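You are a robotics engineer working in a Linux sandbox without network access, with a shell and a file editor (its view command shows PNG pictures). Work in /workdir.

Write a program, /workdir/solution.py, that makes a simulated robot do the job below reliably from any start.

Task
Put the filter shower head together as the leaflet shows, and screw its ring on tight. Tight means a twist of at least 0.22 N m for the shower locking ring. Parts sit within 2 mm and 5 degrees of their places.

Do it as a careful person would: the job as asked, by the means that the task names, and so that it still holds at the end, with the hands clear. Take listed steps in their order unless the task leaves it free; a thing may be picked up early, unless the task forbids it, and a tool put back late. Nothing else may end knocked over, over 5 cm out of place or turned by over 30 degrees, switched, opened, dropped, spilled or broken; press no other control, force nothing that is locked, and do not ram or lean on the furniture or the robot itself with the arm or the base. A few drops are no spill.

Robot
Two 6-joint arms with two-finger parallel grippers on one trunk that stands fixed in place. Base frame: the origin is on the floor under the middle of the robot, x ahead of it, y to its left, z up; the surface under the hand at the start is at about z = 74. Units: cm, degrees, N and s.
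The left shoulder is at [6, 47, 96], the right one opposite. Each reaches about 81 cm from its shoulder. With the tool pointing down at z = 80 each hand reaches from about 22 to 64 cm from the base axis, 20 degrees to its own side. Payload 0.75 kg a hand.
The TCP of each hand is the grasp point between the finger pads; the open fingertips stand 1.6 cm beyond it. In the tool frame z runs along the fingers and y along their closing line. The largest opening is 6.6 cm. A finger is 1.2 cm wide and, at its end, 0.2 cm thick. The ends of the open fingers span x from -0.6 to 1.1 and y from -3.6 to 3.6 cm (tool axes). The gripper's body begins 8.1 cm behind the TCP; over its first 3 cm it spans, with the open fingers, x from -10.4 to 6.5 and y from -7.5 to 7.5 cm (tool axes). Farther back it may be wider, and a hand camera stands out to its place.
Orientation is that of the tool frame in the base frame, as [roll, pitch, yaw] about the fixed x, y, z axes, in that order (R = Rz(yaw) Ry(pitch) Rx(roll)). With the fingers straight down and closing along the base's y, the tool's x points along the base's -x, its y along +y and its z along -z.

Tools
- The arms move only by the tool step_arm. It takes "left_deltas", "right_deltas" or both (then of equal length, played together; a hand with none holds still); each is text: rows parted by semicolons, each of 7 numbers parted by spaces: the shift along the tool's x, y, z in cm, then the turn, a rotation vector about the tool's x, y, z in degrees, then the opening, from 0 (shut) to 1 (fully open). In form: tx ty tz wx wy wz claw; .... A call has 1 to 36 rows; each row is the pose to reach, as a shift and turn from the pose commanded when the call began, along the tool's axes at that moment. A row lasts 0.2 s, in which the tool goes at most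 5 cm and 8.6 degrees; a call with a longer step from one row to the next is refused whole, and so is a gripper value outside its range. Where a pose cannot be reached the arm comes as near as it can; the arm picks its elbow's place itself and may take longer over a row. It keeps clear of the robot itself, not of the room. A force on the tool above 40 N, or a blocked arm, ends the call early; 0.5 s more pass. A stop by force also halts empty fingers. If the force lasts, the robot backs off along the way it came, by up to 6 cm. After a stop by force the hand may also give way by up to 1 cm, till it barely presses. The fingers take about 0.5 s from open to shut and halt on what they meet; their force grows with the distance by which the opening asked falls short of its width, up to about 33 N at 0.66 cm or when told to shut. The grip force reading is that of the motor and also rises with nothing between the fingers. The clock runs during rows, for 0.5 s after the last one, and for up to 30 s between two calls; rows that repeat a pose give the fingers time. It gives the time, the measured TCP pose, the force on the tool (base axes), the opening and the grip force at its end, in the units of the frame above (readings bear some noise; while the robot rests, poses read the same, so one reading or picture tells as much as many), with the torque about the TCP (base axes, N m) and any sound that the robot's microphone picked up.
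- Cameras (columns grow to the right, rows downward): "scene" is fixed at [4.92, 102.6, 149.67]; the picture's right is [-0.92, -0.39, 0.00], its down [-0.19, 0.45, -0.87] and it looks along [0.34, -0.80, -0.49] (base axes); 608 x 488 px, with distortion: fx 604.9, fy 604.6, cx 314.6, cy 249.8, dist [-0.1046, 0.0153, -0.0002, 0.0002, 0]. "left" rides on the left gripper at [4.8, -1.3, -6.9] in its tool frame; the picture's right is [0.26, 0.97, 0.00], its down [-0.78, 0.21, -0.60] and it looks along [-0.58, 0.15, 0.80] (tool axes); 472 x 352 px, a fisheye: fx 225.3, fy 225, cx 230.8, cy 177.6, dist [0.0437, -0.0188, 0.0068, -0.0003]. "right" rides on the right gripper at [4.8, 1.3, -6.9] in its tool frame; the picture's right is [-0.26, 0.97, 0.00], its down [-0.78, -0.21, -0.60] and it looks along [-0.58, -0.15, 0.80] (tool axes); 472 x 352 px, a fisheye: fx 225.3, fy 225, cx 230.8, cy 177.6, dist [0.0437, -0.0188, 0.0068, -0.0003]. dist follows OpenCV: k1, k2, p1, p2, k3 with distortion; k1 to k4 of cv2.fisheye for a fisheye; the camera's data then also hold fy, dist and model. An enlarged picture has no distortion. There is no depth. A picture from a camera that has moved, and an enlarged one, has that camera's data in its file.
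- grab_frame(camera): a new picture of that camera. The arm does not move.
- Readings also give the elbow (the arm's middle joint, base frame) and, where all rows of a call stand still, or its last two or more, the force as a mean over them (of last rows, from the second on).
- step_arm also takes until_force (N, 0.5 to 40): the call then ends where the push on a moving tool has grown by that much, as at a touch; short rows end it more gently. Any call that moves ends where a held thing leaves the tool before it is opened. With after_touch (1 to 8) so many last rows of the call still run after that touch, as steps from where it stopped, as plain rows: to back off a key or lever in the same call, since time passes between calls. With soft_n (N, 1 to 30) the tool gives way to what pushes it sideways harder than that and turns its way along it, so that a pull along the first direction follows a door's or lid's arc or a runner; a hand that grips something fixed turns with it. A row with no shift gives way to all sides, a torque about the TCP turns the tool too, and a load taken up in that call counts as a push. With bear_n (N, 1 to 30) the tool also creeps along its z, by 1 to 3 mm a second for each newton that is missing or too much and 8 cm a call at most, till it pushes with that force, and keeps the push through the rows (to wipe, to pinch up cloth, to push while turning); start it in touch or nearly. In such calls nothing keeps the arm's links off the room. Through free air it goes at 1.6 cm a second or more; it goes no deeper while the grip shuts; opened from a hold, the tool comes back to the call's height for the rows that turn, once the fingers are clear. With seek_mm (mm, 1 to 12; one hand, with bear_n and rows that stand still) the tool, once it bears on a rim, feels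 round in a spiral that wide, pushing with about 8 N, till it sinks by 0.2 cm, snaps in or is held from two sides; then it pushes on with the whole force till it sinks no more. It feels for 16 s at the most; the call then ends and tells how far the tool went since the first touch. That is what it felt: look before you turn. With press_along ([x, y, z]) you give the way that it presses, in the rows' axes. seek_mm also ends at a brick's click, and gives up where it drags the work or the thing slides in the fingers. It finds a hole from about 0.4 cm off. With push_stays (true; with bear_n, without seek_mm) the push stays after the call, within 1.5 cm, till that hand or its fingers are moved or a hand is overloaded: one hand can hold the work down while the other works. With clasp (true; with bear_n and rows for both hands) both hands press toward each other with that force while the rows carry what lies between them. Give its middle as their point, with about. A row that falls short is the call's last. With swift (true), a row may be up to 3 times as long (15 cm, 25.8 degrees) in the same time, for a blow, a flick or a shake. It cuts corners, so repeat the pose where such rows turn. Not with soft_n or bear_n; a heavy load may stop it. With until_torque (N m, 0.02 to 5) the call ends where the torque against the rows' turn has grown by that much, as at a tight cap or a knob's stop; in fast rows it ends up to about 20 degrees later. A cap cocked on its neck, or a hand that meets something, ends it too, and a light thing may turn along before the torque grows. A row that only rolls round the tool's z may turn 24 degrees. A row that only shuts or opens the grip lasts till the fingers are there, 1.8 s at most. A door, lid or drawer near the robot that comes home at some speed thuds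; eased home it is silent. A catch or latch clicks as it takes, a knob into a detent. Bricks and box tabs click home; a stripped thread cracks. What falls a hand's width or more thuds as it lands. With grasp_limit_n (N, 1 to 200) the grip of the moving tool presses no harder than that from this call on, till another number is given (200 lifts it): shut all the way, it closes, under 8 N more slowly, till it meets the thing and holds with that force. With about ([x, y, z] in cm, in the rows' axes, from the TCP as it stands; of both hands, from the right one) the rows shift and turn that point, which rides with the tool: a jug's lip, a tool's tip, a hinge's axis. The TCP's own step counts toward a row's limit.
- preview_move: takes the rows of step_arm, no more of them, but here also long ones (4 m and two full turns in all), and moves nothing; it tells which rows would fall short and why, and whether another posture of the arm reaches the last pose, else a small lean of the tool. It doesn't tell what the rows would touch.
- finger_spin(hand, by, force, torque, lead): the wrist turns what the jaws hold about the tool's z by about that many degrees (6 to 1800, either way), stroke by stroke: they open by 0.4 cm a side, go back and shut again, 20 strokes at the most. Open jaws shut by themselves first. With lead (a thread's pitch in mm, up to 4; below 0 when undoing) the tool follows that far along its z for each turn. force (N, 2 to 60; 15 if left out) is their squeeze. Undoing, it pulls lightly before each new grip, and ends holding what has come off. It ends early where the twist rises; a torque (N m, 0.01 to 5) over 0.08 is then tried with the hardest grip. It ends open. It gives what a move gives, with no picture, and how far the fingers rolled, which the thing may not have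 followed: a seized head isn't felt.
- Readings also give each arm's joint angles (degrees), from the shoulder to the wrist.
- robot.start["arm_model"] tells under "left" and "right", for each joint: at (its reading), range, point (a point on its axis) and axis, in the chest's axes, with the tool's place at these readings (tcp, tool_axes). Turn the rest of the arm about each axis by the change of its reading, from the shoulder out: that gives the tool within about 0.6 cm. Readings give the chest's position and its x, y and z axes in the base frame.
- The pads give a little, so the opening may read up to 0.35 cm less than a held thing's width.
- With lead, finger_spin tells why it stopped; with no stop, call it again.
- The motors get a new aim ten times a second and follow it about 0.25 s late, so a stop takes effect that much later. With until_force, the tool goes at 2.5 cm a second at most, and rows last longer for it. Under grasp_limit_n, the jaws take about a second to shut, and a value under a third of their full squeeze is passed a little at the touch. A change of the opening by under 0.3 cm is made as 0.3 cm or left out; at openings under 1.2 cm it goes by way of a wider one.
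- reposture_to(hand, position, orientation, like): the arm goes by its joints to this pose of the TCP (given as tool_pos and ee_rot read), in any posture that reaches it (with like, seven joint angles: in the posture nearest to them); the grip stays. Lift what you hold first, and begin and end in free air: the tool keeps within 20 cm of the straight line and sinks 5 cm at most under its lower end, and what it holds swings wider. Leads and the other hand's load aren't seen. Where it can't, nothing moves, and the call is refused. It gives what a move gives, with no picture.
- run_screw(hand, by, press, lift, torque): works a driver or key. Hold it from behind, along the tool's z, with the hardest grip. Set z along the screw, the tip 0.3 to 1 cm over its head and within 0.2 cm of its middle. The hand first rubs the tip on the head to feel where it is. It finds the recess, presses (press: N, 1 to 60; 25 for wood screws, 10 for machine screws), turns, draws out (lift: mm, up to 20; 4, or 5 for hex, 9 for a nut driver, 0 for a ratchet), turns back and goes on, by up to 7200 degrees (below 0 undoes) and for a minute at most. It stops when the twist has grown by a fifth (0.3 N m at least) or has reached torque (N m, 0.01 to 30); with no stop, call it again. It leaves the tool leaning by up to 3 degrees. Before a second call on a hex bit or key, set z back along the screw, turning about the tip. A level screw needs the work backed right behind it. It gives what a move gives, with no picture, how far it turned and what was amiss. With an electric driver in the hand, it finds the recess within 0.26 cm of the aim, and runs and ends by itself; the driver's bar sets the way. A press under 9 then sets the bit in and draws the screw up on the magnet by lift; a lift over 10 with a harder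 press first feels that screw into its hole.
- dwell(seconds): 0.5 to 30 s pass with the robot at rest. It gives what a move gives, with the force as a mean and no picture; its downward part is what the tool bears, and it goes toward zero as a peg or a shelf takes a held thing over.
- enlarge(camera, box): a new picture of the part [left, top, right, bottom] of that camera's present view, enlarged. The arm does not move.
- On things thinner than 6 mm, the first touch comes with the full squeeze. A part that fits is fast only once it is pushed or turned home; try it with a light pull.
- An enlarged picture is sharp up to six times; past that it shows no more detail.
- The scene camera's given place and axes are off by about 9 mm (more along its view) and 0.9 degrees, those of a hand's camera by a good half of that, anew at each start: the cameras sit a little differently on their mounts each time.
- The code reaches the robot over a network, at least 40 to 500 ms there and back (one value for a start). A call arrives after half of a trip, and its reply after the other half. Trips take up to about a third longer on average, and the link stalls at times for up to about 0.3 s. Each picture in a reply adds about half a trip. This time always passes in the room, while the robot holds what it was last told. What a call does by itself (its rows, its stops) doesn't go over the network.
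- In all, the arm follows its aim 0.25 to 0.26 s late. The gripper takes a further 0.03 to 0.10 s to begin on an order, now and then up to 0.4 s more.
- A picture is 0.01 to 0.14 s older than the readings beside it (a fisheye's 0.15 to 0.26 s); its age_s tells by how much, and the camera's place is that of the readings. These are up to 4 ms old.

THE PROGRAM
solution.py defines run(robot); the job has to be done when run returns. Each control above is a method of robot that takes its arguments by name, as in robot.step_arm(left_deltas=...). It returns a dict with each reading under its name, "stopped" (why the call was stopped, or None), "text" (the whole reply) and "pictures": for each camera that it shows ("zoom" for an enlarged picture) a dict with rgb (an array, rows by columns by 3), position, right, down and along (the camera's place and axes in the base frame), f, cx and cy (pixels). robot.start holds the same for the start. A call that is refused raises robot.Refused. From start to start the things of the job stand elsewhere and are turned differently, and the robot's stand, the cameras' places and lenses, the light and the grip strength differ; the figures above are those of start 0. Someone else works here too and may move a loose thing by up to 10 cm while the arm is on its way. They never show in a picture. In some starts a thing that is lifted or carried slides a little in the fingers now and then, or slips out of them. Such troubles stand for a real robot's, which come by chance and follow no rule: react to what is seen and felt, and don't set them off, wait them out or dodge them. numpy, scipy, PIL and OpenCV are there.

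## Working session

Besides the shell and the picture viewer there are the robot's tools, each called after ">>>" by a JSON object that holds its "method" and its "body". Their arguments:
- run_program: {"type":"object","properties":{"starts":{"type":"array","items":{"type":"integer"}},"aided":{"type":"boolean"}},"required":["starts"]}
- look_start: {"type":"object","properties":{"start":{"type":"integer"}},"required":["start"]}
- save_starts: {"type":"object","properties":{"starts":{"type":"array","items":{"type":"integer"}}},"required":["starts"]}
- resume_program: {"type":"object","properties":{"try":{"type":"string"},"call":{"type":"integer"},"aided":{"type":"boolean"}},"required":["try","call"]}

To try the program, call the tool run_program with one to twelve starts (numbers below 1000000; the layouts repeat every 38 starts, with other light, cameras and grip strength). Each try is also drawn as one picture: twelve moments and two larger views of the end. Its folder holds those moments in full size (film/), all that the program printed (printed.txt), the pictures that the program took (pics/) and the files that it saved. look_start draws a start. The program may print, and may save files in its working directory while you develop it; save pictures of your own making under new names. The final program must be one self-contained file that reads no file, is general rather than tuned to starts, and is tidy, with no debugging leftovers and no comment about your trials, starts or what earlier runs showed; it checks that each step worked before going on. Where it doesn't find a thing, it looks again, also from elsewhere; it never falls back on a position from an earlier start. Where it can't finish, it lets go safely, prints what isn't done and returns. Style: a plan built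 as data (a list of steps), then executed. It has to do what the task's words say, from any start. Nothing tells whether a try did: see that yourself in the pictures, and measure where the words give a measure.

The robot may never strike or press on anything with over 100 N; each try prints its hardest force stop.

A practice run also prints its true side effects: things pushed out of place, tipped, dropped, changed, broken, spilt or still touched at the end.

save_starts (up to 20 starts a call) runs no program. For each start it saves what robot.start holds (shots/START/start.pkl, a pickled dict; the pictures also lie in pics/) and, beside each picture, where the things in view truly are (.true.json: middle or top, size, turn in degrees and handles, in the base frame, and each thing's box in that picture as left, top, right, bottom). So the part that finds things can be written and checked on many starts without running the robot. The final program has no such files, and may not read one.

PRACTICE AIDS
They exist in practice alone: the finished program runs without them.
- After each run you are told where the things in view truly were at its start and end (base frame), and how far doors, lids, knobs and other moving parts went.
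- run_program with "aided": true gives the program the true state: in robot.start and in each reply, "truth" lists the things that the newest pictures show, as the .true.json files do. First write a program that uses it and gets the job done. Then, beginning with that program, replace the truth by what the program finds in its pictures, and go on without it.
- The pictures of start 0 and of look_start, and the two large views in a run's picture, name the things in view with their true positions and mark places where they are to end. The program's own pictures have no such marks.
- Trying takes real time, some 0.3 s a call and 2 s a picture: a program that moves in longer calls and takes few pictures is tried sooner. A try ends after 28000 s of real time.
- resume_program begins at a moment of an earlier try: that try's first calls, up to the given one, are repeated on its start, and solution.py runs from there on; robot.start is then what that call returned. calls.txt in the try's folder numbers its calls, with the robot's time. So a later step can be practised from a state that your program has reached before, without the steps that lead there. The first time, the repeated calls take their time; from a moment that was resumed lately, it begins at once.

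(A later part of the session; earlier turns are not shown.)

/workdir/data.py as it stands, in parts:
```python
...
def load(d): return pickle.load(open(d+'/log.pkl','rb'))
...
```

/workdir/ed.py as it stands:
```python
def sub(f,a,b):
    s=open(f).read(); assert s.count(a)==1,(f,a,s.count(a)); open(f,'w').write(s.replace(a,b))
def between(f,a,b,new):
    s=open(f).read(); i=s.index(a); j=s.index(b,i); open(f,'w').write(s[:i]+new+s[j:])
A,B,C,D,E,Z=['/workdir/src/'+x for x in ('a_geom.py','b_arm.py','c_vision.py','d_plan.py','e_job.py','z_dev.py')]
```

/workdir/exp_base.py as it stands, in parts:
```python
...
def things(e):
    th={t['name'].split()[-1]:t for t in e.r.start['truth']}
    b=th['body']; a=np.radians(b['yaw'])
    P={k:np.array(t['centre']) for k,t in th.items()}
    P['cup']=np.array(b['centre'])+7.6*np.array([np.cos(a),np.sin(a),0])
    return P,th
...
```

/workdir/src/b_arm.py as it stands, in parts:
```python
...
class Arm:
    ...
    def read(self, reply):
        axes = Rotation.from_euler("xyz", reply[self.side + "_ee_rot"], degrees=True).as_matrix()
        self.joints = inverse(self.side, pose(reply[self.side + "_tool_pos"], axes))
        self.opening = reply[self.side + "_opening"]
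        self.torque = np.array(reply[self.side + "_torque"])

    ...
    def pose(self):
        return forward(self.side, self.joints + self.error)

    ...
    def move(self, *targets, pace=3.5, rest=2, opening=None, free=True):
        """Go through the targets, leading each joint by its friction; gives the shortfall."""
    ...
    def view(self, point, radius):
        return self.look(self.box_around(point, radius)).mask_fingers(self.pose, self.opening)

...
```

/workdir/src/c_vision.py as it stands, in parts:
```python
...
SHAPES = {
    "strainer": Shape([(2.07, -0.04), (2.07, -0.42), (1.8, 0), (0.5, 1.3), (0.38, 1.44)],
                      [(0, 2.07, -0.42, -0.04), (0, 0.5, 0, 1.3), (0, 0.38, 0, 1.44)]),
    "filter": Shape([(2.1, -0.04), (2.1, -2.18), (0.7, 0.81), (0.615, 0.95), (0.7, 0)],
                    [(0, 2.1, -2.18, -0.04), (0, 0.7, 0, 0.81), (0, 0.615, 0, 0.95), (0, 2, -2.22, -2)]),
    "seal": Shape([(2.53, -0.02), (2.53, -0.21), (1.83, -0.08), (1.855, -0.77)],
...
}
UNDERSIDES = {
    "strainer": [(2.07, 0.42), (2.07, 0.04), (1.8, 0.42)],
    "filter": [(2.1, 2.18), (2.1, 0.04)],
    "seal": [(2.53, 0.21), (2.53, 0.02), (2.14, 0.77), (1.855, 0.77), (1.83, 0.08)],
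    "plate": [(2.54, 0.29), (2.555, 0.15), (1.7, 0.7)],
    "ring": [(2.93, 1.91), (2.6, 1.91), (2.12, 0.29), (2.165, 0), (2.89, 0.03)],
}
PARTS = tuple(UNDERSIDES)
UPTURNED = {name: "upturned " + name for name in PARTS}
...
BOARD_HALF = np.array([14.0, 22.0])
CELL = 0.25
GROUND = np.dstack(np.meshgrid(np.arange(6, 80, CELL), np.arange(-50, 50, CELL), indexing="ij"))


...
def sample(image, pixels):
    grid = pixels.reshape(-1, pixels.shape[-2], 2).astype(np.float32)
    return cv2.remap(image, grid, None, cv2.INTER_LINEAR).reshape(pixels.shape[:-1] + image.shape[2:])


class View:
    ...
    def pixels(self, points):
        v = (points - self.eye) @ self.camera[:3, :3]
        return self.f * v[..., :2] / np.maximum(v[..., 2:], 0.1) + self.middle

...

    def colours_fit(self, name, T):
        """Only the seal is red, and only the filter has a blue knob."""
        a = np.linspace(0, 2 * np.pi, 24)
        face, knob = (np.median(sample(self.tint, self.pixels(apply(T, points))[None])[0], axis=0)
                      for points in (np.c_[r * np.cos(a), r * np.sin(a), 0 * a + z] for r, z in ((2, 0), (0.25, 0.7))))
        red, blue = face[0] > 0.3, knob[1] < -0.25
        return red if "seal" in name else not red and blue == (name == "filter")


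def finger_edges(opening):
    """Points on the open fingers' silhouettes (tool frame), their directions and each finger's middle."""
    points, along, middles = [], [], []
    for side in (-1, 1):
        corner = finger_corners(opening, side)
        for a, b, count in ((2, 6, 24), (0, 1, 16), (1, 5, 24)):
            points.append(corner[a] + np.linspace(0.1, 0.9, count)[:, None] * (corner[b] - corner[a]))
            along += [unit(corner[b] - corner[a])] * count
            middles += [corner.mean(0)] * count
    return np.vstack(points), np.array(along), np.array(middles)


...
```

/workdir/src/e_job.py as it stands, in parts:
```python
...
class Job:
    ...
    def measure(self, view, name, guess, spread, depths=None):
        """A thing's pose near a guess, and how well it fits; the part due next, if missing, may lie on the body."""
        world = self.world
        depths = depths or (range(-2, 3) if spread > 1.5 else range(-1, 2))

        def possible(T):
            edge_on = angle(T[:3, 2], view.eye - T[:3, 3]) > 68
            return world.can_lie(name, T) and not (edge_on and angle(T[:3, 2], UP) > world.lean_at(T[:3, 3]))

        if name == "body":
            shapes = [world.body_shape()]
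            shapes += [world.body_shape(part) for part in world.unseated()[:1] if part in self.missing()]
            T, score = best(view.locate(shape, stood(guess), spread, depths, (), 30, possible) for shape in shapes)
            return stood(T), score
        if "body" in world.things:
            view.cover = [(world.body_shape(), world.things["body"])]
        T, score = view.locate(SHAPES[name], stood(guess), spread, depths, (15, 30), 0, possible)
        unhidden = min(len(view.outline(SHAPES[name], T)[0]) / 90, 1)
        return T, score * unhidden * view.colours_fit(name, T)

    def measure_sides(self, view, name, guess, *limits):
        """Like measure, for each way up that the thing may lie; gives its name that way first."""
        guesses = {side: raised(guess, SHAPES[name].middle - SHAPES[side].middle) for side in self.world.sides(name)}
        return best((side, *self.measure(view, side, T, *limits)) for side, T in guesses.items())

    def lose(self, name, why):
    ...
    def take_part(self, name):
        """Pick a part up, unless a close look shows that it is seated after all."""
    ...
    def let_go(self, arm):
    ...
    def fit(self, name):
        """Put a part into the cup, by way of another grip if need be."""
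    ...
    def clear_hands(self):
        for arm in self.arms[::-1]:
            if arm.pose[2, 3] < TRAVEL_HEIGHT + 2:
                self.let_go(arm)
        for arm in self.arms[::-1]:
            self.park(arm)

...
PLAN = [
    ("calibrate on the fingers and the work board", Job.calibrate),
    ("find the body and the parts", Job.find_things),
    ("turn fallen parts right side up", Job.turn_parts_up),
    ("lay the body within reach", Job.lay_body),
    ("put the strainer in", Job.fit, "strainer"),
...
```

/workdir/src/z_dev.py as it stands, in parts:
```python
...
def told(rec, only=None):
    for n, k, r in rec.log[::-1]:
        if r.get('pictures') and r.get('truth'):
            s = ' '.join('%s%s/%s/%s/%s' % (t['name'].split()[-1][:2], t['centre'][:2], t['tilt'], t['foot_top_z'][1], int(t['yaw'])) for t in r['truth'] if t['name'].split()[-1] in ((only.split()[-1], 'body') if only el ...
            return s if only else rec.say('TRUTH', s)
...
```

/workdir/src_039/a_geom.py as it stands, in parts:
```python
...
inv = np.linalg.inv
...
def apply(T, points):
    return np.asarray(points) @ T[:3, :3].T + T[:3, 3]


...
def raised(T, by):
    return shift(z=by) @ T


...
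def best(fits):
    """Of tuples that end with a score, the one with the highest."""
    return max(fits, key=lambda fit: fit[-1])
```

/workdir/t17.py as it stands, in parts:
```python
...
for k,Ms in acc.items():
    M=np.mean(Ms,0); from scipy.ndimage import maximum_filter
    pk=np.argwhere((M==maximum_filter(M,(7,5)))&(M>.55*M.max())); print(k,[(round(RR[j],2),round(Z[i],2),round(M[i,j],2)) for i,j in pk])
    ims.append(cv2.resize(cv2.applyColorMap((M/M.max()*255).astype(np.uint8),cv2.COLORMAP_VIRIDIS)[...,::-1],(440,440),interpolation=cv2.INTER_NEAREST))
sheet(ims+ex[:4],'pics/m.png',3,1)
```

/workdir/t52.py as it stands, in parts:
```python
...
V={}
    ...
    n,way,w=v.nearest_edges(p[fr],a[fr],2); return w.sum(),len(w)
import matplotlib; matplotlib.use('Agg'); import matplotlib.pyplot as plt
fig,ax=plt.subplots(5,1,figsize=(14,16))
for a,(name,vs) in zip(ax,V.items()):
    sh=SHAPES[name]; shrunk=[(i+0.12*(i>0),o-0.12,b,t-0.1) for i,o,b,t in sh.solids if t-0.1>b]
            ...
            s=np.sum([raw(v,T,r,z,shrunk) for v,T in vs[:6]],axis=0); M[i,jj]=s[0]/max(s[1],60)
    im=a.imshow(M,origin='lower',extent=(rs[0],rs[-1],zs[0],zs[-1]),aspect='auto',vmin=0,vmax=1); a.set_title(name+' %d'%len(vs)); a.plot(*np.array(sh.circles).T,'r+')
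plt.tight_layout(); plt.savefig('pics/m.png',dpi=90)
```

```bash
cd /workdir; python3 - <<'E'
s=open('t52.py').read()
s=s.replace("import matplotlib; matplotlib.use('Agg'); import matplotlib.pyplot as plt\nfig,ax=plt.subplots(5,1,figsize=(14,16))\nfor a,(name,vs) in zip(ax,V.items()):","pickle.dump({n:[(v.__dict__,T) for v,T in x] for n,x in V.items()},open('views_up.pkl','wb'))\nfor name,vs in V.items():")
s=s[:s.index("    im=a.imshow")]+'''    from scipy.ndimage import maximum_filter
    pk=np.argwhere((M==maximum_filter(M,5))&(M>0.3)); print(name,len(vs),sh.circles); print('   ',[(round(rs[j],3),round(zs[i],2),round(M[i,j],2)) for i,j in sorted(pk,key=lambda p:-M[tuple(p)])[:10]])
'''
open('t52.py','w').write(s.replace('round(rs[j],3),round(zs[i],2),round(M[i,j],2)','round(float(rs[j]),3),round(float(zs[i]),2),round(float(M[i,j]),2)'))
E
time timeout 550 python3 t52.py
```

```text
upturned strainer 5 [(2.07, 0.42), (2.07, 0.04), (1.8, 0.42)]
    [(2.075, 0.42, 0.77), (2.165, 0.3, 0.48), (2.03, -0.06, 0.45), (1.985, 0.54, 0.39), (1.925, -0.06, 0.38), (1.955, 0.1, 0.34)]
upturned seal 5 [(2.53, 0.21), (2.53, 0.02), (2.14, 0.77), (1.855, 0.77), (1.83, 0.08)]
    [(2.555, 0.14, 0.78), (1.835, 0.74, 0.75), (1.835, 0.06, 0.61), (2.105, 0.66, 0.6), (2.03, 0.78, 0.51), (2.09, 0.26, 0.49), (1.775, 0.42, 0.36), (1.91, 0.98, 0.33), (2.225, 0.7, 0.31)]
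upturned plate 5 [(2.54, 0.29), (2.555, 0.15), (1.7, 0.7)]
    [(2.555, 0.26, 0.89), (1.82, 0.46, 0.58), (1.685, 0.7, 0.52), (2.54, -0.1, 0.38)]
upturned filter 5 [(2.1, 2.18), (2.1, 0.04)]
    [(0.55, 2.21, 0.87), (2.1, 0.04, 0.77), (2.1, 2.21, 0.6), (1.975, 2.35, 0.46), (0.675, 2.35, 0.43), (2.125, 1.16, 0.39), (2.125, 0.88, 0.39), (2.125, 0.67, 0.38), (2.1, 1.72, 0.31)]
upturned ring 11 [(2.93, 1.91), (2.6, 1.91), (2.12, 0.29), (2.165, 0), (2.89, 0.03)]
    [(2.93, 1.93, 0.64), (2.135, 0.25, 0.59), (2.585, 1.86, 0.53), (2.69, 2.0, 0.53), (2.285, -0.1, 0.52), (2.9, 0.04, 0.43), (2.72, 1.65, 0.41), (2.96, 0.53, 0.4), (2.675, 1.72, 0.39), (2.915, 1.65, 0.32)]
real	0m37.540s
user	0m36.516s
sys	0m1.040s
```

```bash
cd /workdir; python3 - <<'E'
from ed import *
between(C,'UNDERSIDES = {','PARTS = ','''UNDERSIDES = {
    "strainer": [(2.07, 0.42), (2.07, 0.04)],
    "filter": [(2.1, 2.18), (2.1, 0.04), (0.55, 2.22)],
    "seal": [(2.545, 0.14), (2.14, 0.68), (1.835, 0.75), (1.83, 0.08)],
    "plate": [(2.555, 0.26), (1.82, 0.46), (1.7, 0.7)],
    "ring": [(2.93, 1.93), (2.6, 1.91), (2.125, 0.27), (2.9, 0.04)],
}
''')
between(C,'    def colours_fit(','def finger_edges','''    def looks_like(self, name, T):
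        """Only the seal is red, only the filter has a blue knob, and the strainer and the plate are smooth below."""
        a = np.linspace(0, 2 * np.pi, 24)

        def around(image, radius, z):
            points = np.c_[radius * np.cos(a), radius * np.sin(a), 0 * a + z]
            return sample(image, self.pixels(apply(T, points))[None])[0]

        top = 0.7 if name in PARTS else SHAPES[name].top
        red, blue = np.median(around(self.tint, 2, 0)[:, 0]) > 0.3, np.median(around(self.tint, 0.25, top)[:, 1]) < -0.25
        if name in (UPTURNED["strainer"], UPTURNED["plate"]):
            if np.mean([around(self.tensor, radius, top)[:, 2] > 4 for radius in np.arange(0.3, 1.3, 0.1)]) > SMOOTH:
                return False
        return red if "seal" in name else not red and blue == (name == "filter")


''')
sub(C,'CELL = 0.25\n','CELL = 0.25\nSMOOTH = 0.1\n')
sub(E,'view.colours_fit(name, T)','view.looks_like(name, T)')
sub(E,'''        return best((side, *self.measure(view, side, T, *limits)) for side, T in guesses.items())
''','''        fits = [(side, *self.measure(view, side, T, *limits)) for side, T in guesses.items()]
        return max(fits, key=lambda fit: fit[2] + 0.04 * (fit[0] == name))
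''')
E
cat > xs13.py <<'E'

def _drop(job, name):
    w = job.world; up = UPTURNED[name]
    w.fallen = set(); job.take_part(up); arm = job.load.arm
    T = arm.pose @ job.load.in_hand; mid = pose(T[:3, 3])
    R = Rotation.from_rotvec(arm.pose[:3, 1] * 24, degrees=True).as_matrix()
    T = raised(mid @ pose(axes=R) @ inv(mid) @ T, -2.0)
    arm.move(T @ inv(job.load.in_hand), pace=0.6, rest=3)
    w.things[up] = T; job.let_go(arm); arm.view(T[:3, 3], 6); told(job.robot)
def _forget(job):
    job.world.fallen = set(PARTS); job.world.things.clear()
PLAN[:] = [('drop ' + n, _drop, n) for n in ('strainer', 'plate', 'filter')] + [('forget', _forget), PLAN[1], ('end', lambda job: job.clear_hands())]
_find = Job.find_things
TRIES = 1
Job.give_up = lambda job: None
E
python3 - <<'E'
import pickle
s=pickle.load(open('/workdir/runs/042_start33/states.pkl','rb')); print(sorted(s))
E
head -3 runs/042_start33/calls.txt; tail -3 runs/042_start33/calls.txt; cat runs/041_start97/calls.txt | head -3; sed -n 1,12p mk.py
```

```text
[0, 35, 73, 106, 143]
1 2.1 s step_arm
2 2.3 s enlarge
3 4.9 s step_arm
211 395.3 s step_arm
212 396.6 s step_arm
213 400.0 s step_arm
1 1.9 s step_arm
2 2.1 s enlarge
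3 4.7 s step_arm
"""mk.py [run call [extra.py]] : dev build, optionally resuming from a saved state"""
import sys,glob,pickle,base64,zlib
s=''.join(open(f).read() for f in sorted(glob.glob('src/[a-z]_*.py')))
if len(sys.argv)>2:
    b=pickle.load(open(f'runs/{sys.argv[1]}/states.pkl','rb'))[int(sys.argv[2])]
    s+=f"\nimport base64,zlib\nRESUME = zlib.decompress(base64.b64decode({base64.b64encode(zlib.compress(b))!r}))\n"
    for f in sys.argv[3:]: s+=open(f).read()
open('solution.py','w').write(s)
```

```bash
cd /workdir; python3 mk.py 042_start33 143 xs13.py; python3 -c "import solution"
```

```text
(no output)
```

>>> {"method": "resume_program", "body": {"try": "042_start33", "call": 210, "aided": true}}

```text
start 33: the program ran to its end; ended at 528 s after 87 calls; force stops 0; side effects: none; picture: runs/043_start33/film.png
truly, at the start (base frame, cm): hand shower body middle [43.7, 22.0, 77.5], turned -64.0 degrees; mesh strainer middle [33.1, 3.1, 76.1], turned 89.0 degrees; bead filter middle [57.0, 26.7, 76.8], turned 84.0 degrees; shower seal middle [57.5, 8.2, 75.6], turned 13.0 degrees; spray plate middle [53.6, -7.2, 75.9], turned -55.0 degrees; shower locking ring middle [45.5, 4.8, 76.2], turned 94.0 degrees; green work board middle [46.0, 15.1, 74.6], turned -89.0 degrees; shower head leaflet middle [75.6, 7.2, 87.3], turned -83.0 degrees
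truly, at the end (base frame, cm): hand shower body middle [36.0, 5.5, 77.5], turned -79.0 degrees; mesh strainer middle [35.7, -12.1, 75.0], turned 162.0 degrees; bead filter middle [65.7, -5.8, 75.7], turned -161.0 degrees; shower seal middle [44.3, -12.2, 74.4], turned 8.0 degrees; spray plate middle [41.4, 11.0, 76.3], turned -65.0 degrees; shower locking ring middle [45.5, 4.8, 76.2], turned 94.0 degrees; green work board middle [46.0, 15.1, 74.6], turned -89.0 degrees
```

```bash
cd /workdir; cut -c1-200 runs/043_start33/trace.txt | grep -v "      move" | awk '!($3=="fit" && (($5+0>0 && $5<0.36) || ($4=="upturned" && $6<0.36)))' | head -120
```

```text
 -1  391.8 choose upturned strainer right (150, 0)
  1  395.0    fit upturned strainer 0.73 [ 35.23 -12.7   75.48] [-31.5 -12.9] moved [ 0.14 -0.2   0.04]
  1  395.0 choose upturned strainer right (165, -10)
  3  399.1    fit upturned strainer 0.76 [ 35.3  -12.58  75.63] [-0.3 -0.3] moved [0.07 0.12 0.16]
  3  399.1    calib right [-0.51 -0.21  0.11  0.56  0.54 -0.27] [ 35.39 -12.71  75.58] [-0.1 -0.2]
  6  406.5    grip right 0.0 -> 4.01 19.9
  9  412.6    grip right 5.11 -> 5.13 0.0
 12  415.7 TRUTH bo[36.0, 5.5]/0/79.8/-79 st[35.7, -12.1]/140/77.2/162 fi[51.9, -13.7]/180/77.2/-158 se[44.3, -12.2]/180/74.8/8 pl[41.4, 11.1]/180/77.0/-61 ri[45.5, 4.8]/0/77.1/94
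 12  415.7 DONE drop strainer from call 0
 12  415.7 choose upturned plate left (90, 0)
 15  422.3    fit upturned plate 0.63 [40.94 11.12 76.27] [0.4 0.2] moved [ 0.14  0.05 -0.03]
 15  422.3 choose upturned plate left (90, 0)
 17  424.9    fit upturned plate 0.62 [40.93 11.12 76.29] [0.  0.2] moved [-0.01 -0.01  0.02]
 17  424.9    calib left [-0.65  0.05  0.03  1.37  0.99 -1.35] [40.91 11.1  76.29] [0.  0.2]
 20  430.9    grip left 0.0 -> 4.86 18.7
 23  436.8    grip left 5.96 -> 5.98 0.2
 26  439.9 TRUTH bo[36.0, 5.5]/0/79.8/-79 st[35.7, -12.1]/140/77.2/162 fi[51.9, -13.7]/180/77.2/-158 se[44.3, -12.2]/180/74.8/8 pl[41.4, 11.0]/150/78.7/-65 ri[45.5, 4.8]/0/77.1/94
 26  439.9 DONE drop plate from call 13
 26  439.9 choose upturned filter right (105, 0)
 29  447.1    fit upturned filter 0.85 [ 51.86 -13.98  74.98] [ 0.1 -0.2] moved [ 0.25 -0.18  0.03]
 29  447.1 choose upturned filter right (105, 0)
 31  449.5    fit upturned filter 0.82 [ 51.9  -13.99  75.  ] [ 0.2 -0.3] moved [ 0.04 -0.01  0.02]
 31  449.5    calib right [-0.3  -0.22  0.15  0.33  0.53  0.07] [ 51.82 -13.91  75.  ] [ 0.1 -0.1]
 34  455.7    grip right 0.0 -> 4.05 19.4
 37  461.9    grip right 5.15 -> 5.13 0.1
 40  465.0 TRUTH bo[36.0, 5.5]/0/79.8/-79 st[35.7, -12.1]/140/77.2/162 fi[50.6, -15.0]/148/78.3/-160 se[44.3, -12.2]/180/74.8/8 pl[41.4, 11.0]/150/78.7/-65 ri[45.5, 4.8]/0/77.1/94
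 40  465.0 DONE drop filter from call 27
 43  468.6    fit strainer 0.5 [ 43.97 -12.49  75.34] [-0.9  0.6] moved [-0.34 -0.14  0.92]
 43  468.6    fit upturned strainer 0.64 [ 43.25 -13.01  76.05] [-27.8  -3.7] moved [-1.05 -0.67  0.61]
 43  468.6    fit upturned filter 0.46 [ 44.47 -12.8   73.96] [-28.7  -4.1] moved [ 0.67 -0.32 -0.99]
 43  468.6    fit seal 0.62 [ 44.23 -12.41  74.37] [0.2 0. ] moved [ 0.03 -0.03 -0.43]
 43  468.6    fit upturned seal 0.78 [ 44.33 -12.38  73.98] [0.  0.1] moved [ 0.13 -0.   -0.02]
 43  468.6    fit plate 0.52 [ 44.4  -12.36  74.14] [-1.8 -0.7] moved [ 0.17  0.01 -0.56]
 43  468.6    fit upturned plate 0.54 [ 44.09 -12.44  74.04] [2.9 2.5] moved [-0.14 -0.07 -1.06]
 44  468.6    fit upturned strainer 0.43 [37.53 -2.   78.29] [4.5 4.1] moved [-0.88 -1.41  1.65]
 44  468.6    fit upturned filter 0.42 [37.24 -2.44 78.  ] [-1.8 -0.3] moved [-0.79 -1.42  1.85]
 44  468.6    fit plate 0.37 [39.02 -0.81 76.61] [-1.  -9.3] moved [ 0.67 -0.14  0.71]
 44  468.6    fit upturned plate 0.39 [38.16 -2.43 76.38] [ 2.7 27.1] moved [-0.19 -1.76  0.08]
 44  468.6    fit upturned ring 0.49 [38.2  -1.37 76.13] [-0.9 -0.6] moved [ 0.12 -0.41  0.93]
 44  468.6    fit body 0.7 [37.3  -2.31 79.97] [-0.1 -0. ] moved [-0.22 -0.73  0.17]
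 44  468.6    fit stack 0.55 [37.3  -2.31 79.97] [-0.2  0. ] moved [-0.22 -0.73  0.17]
 44  468.6    handle 0.6 -76.5
 45  468.6    fit upturned strainer 0.64 [44.45  3.84 78.11] [-0.1  0.1] moved [-2.17 -2.03  1.47]
 45  468.6    fit filter 0.38 [44.74  4.13 78.11] [0.  0.1] moved [-1.3  -1.16  0.69]
 45  468.6    fit upturned filter 0.5 [44.74  4.13 75.89] [0.  0.1] moved [-1.3  -1.16 -0.26]
 45  468.6    fit ring 0.59 [45.18  4.58 77.4 ] [-0.   0.1] moved [-0.94 -0.8   0.24]
 45  468.6    fit upturned ring 0.42 [45.15  4.57 75.45] [ 0.7 -0.2] moved [-0.97 -0.8   0.25]
 47  468.6    fit plate 0.4 [41.38 10.8  76.69] [ 23.1 -14.8] moved [-0.19 -0.92  0.79]
 47  468.6    fit upturned plate 0.52 [41.2  10.93 76.28] [ 21.5 -16. ] moved [-0.37 -0.79 -0.02]
 51  468.6    fit filter 0.0 [21.1   0.27 76.68] [0. 0.] moved [-2.41 -3.03  0.46]
 51  468.6    fit ring 0.0 [21.1   0.34 76.43] [0. 0.] moved [-2.41 -3.03  0.47]
 52  468.6    fit filter 0.0 [20.36  9.73 76.19] [0. 0.] moved [-2.39 -3.1  -0.03]
 52  468.6    fit ring 0.0 [20.36  9.83 75.94] [0. 0.] moved [-2.39 -3.1  -0.02]
 56  489.8    fit upturned filter 0.45 [66.33 21.15 74.02] [ 0.5 -0.5] moved [ 3.24 -1.86 -0.93]
 61  489.8    fit ring 0.0 [20.03 -8.69 77.39] [0. 0.] moved [-2.46 -2.05  1.43]
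 78  515.3    fit ring 0.0 [ 32.8  -14.97  76.96] [0. 0.] moved [-2.47 -2.79  1.  ]
 79  515.3    fit ring 0.0 [32.27 31.37 76.2 ] [0. 0.] moved [ 2.26  2.36 -0.14]
 80  515.3    fit ring 0.0 [30.53 26.41 77.93] [0. 0.] moved [0.01 2.14 1.41]
 84  521.4    fit upturned ring 0.41 [ 42.86 -11.52  72.82] [ 0.1 -2.4] moved [-0.46 -0.54 -1.18]
 84  521.4 DONE find the body and the parts from call 41
 86  528.0 DONE end from call 85
```

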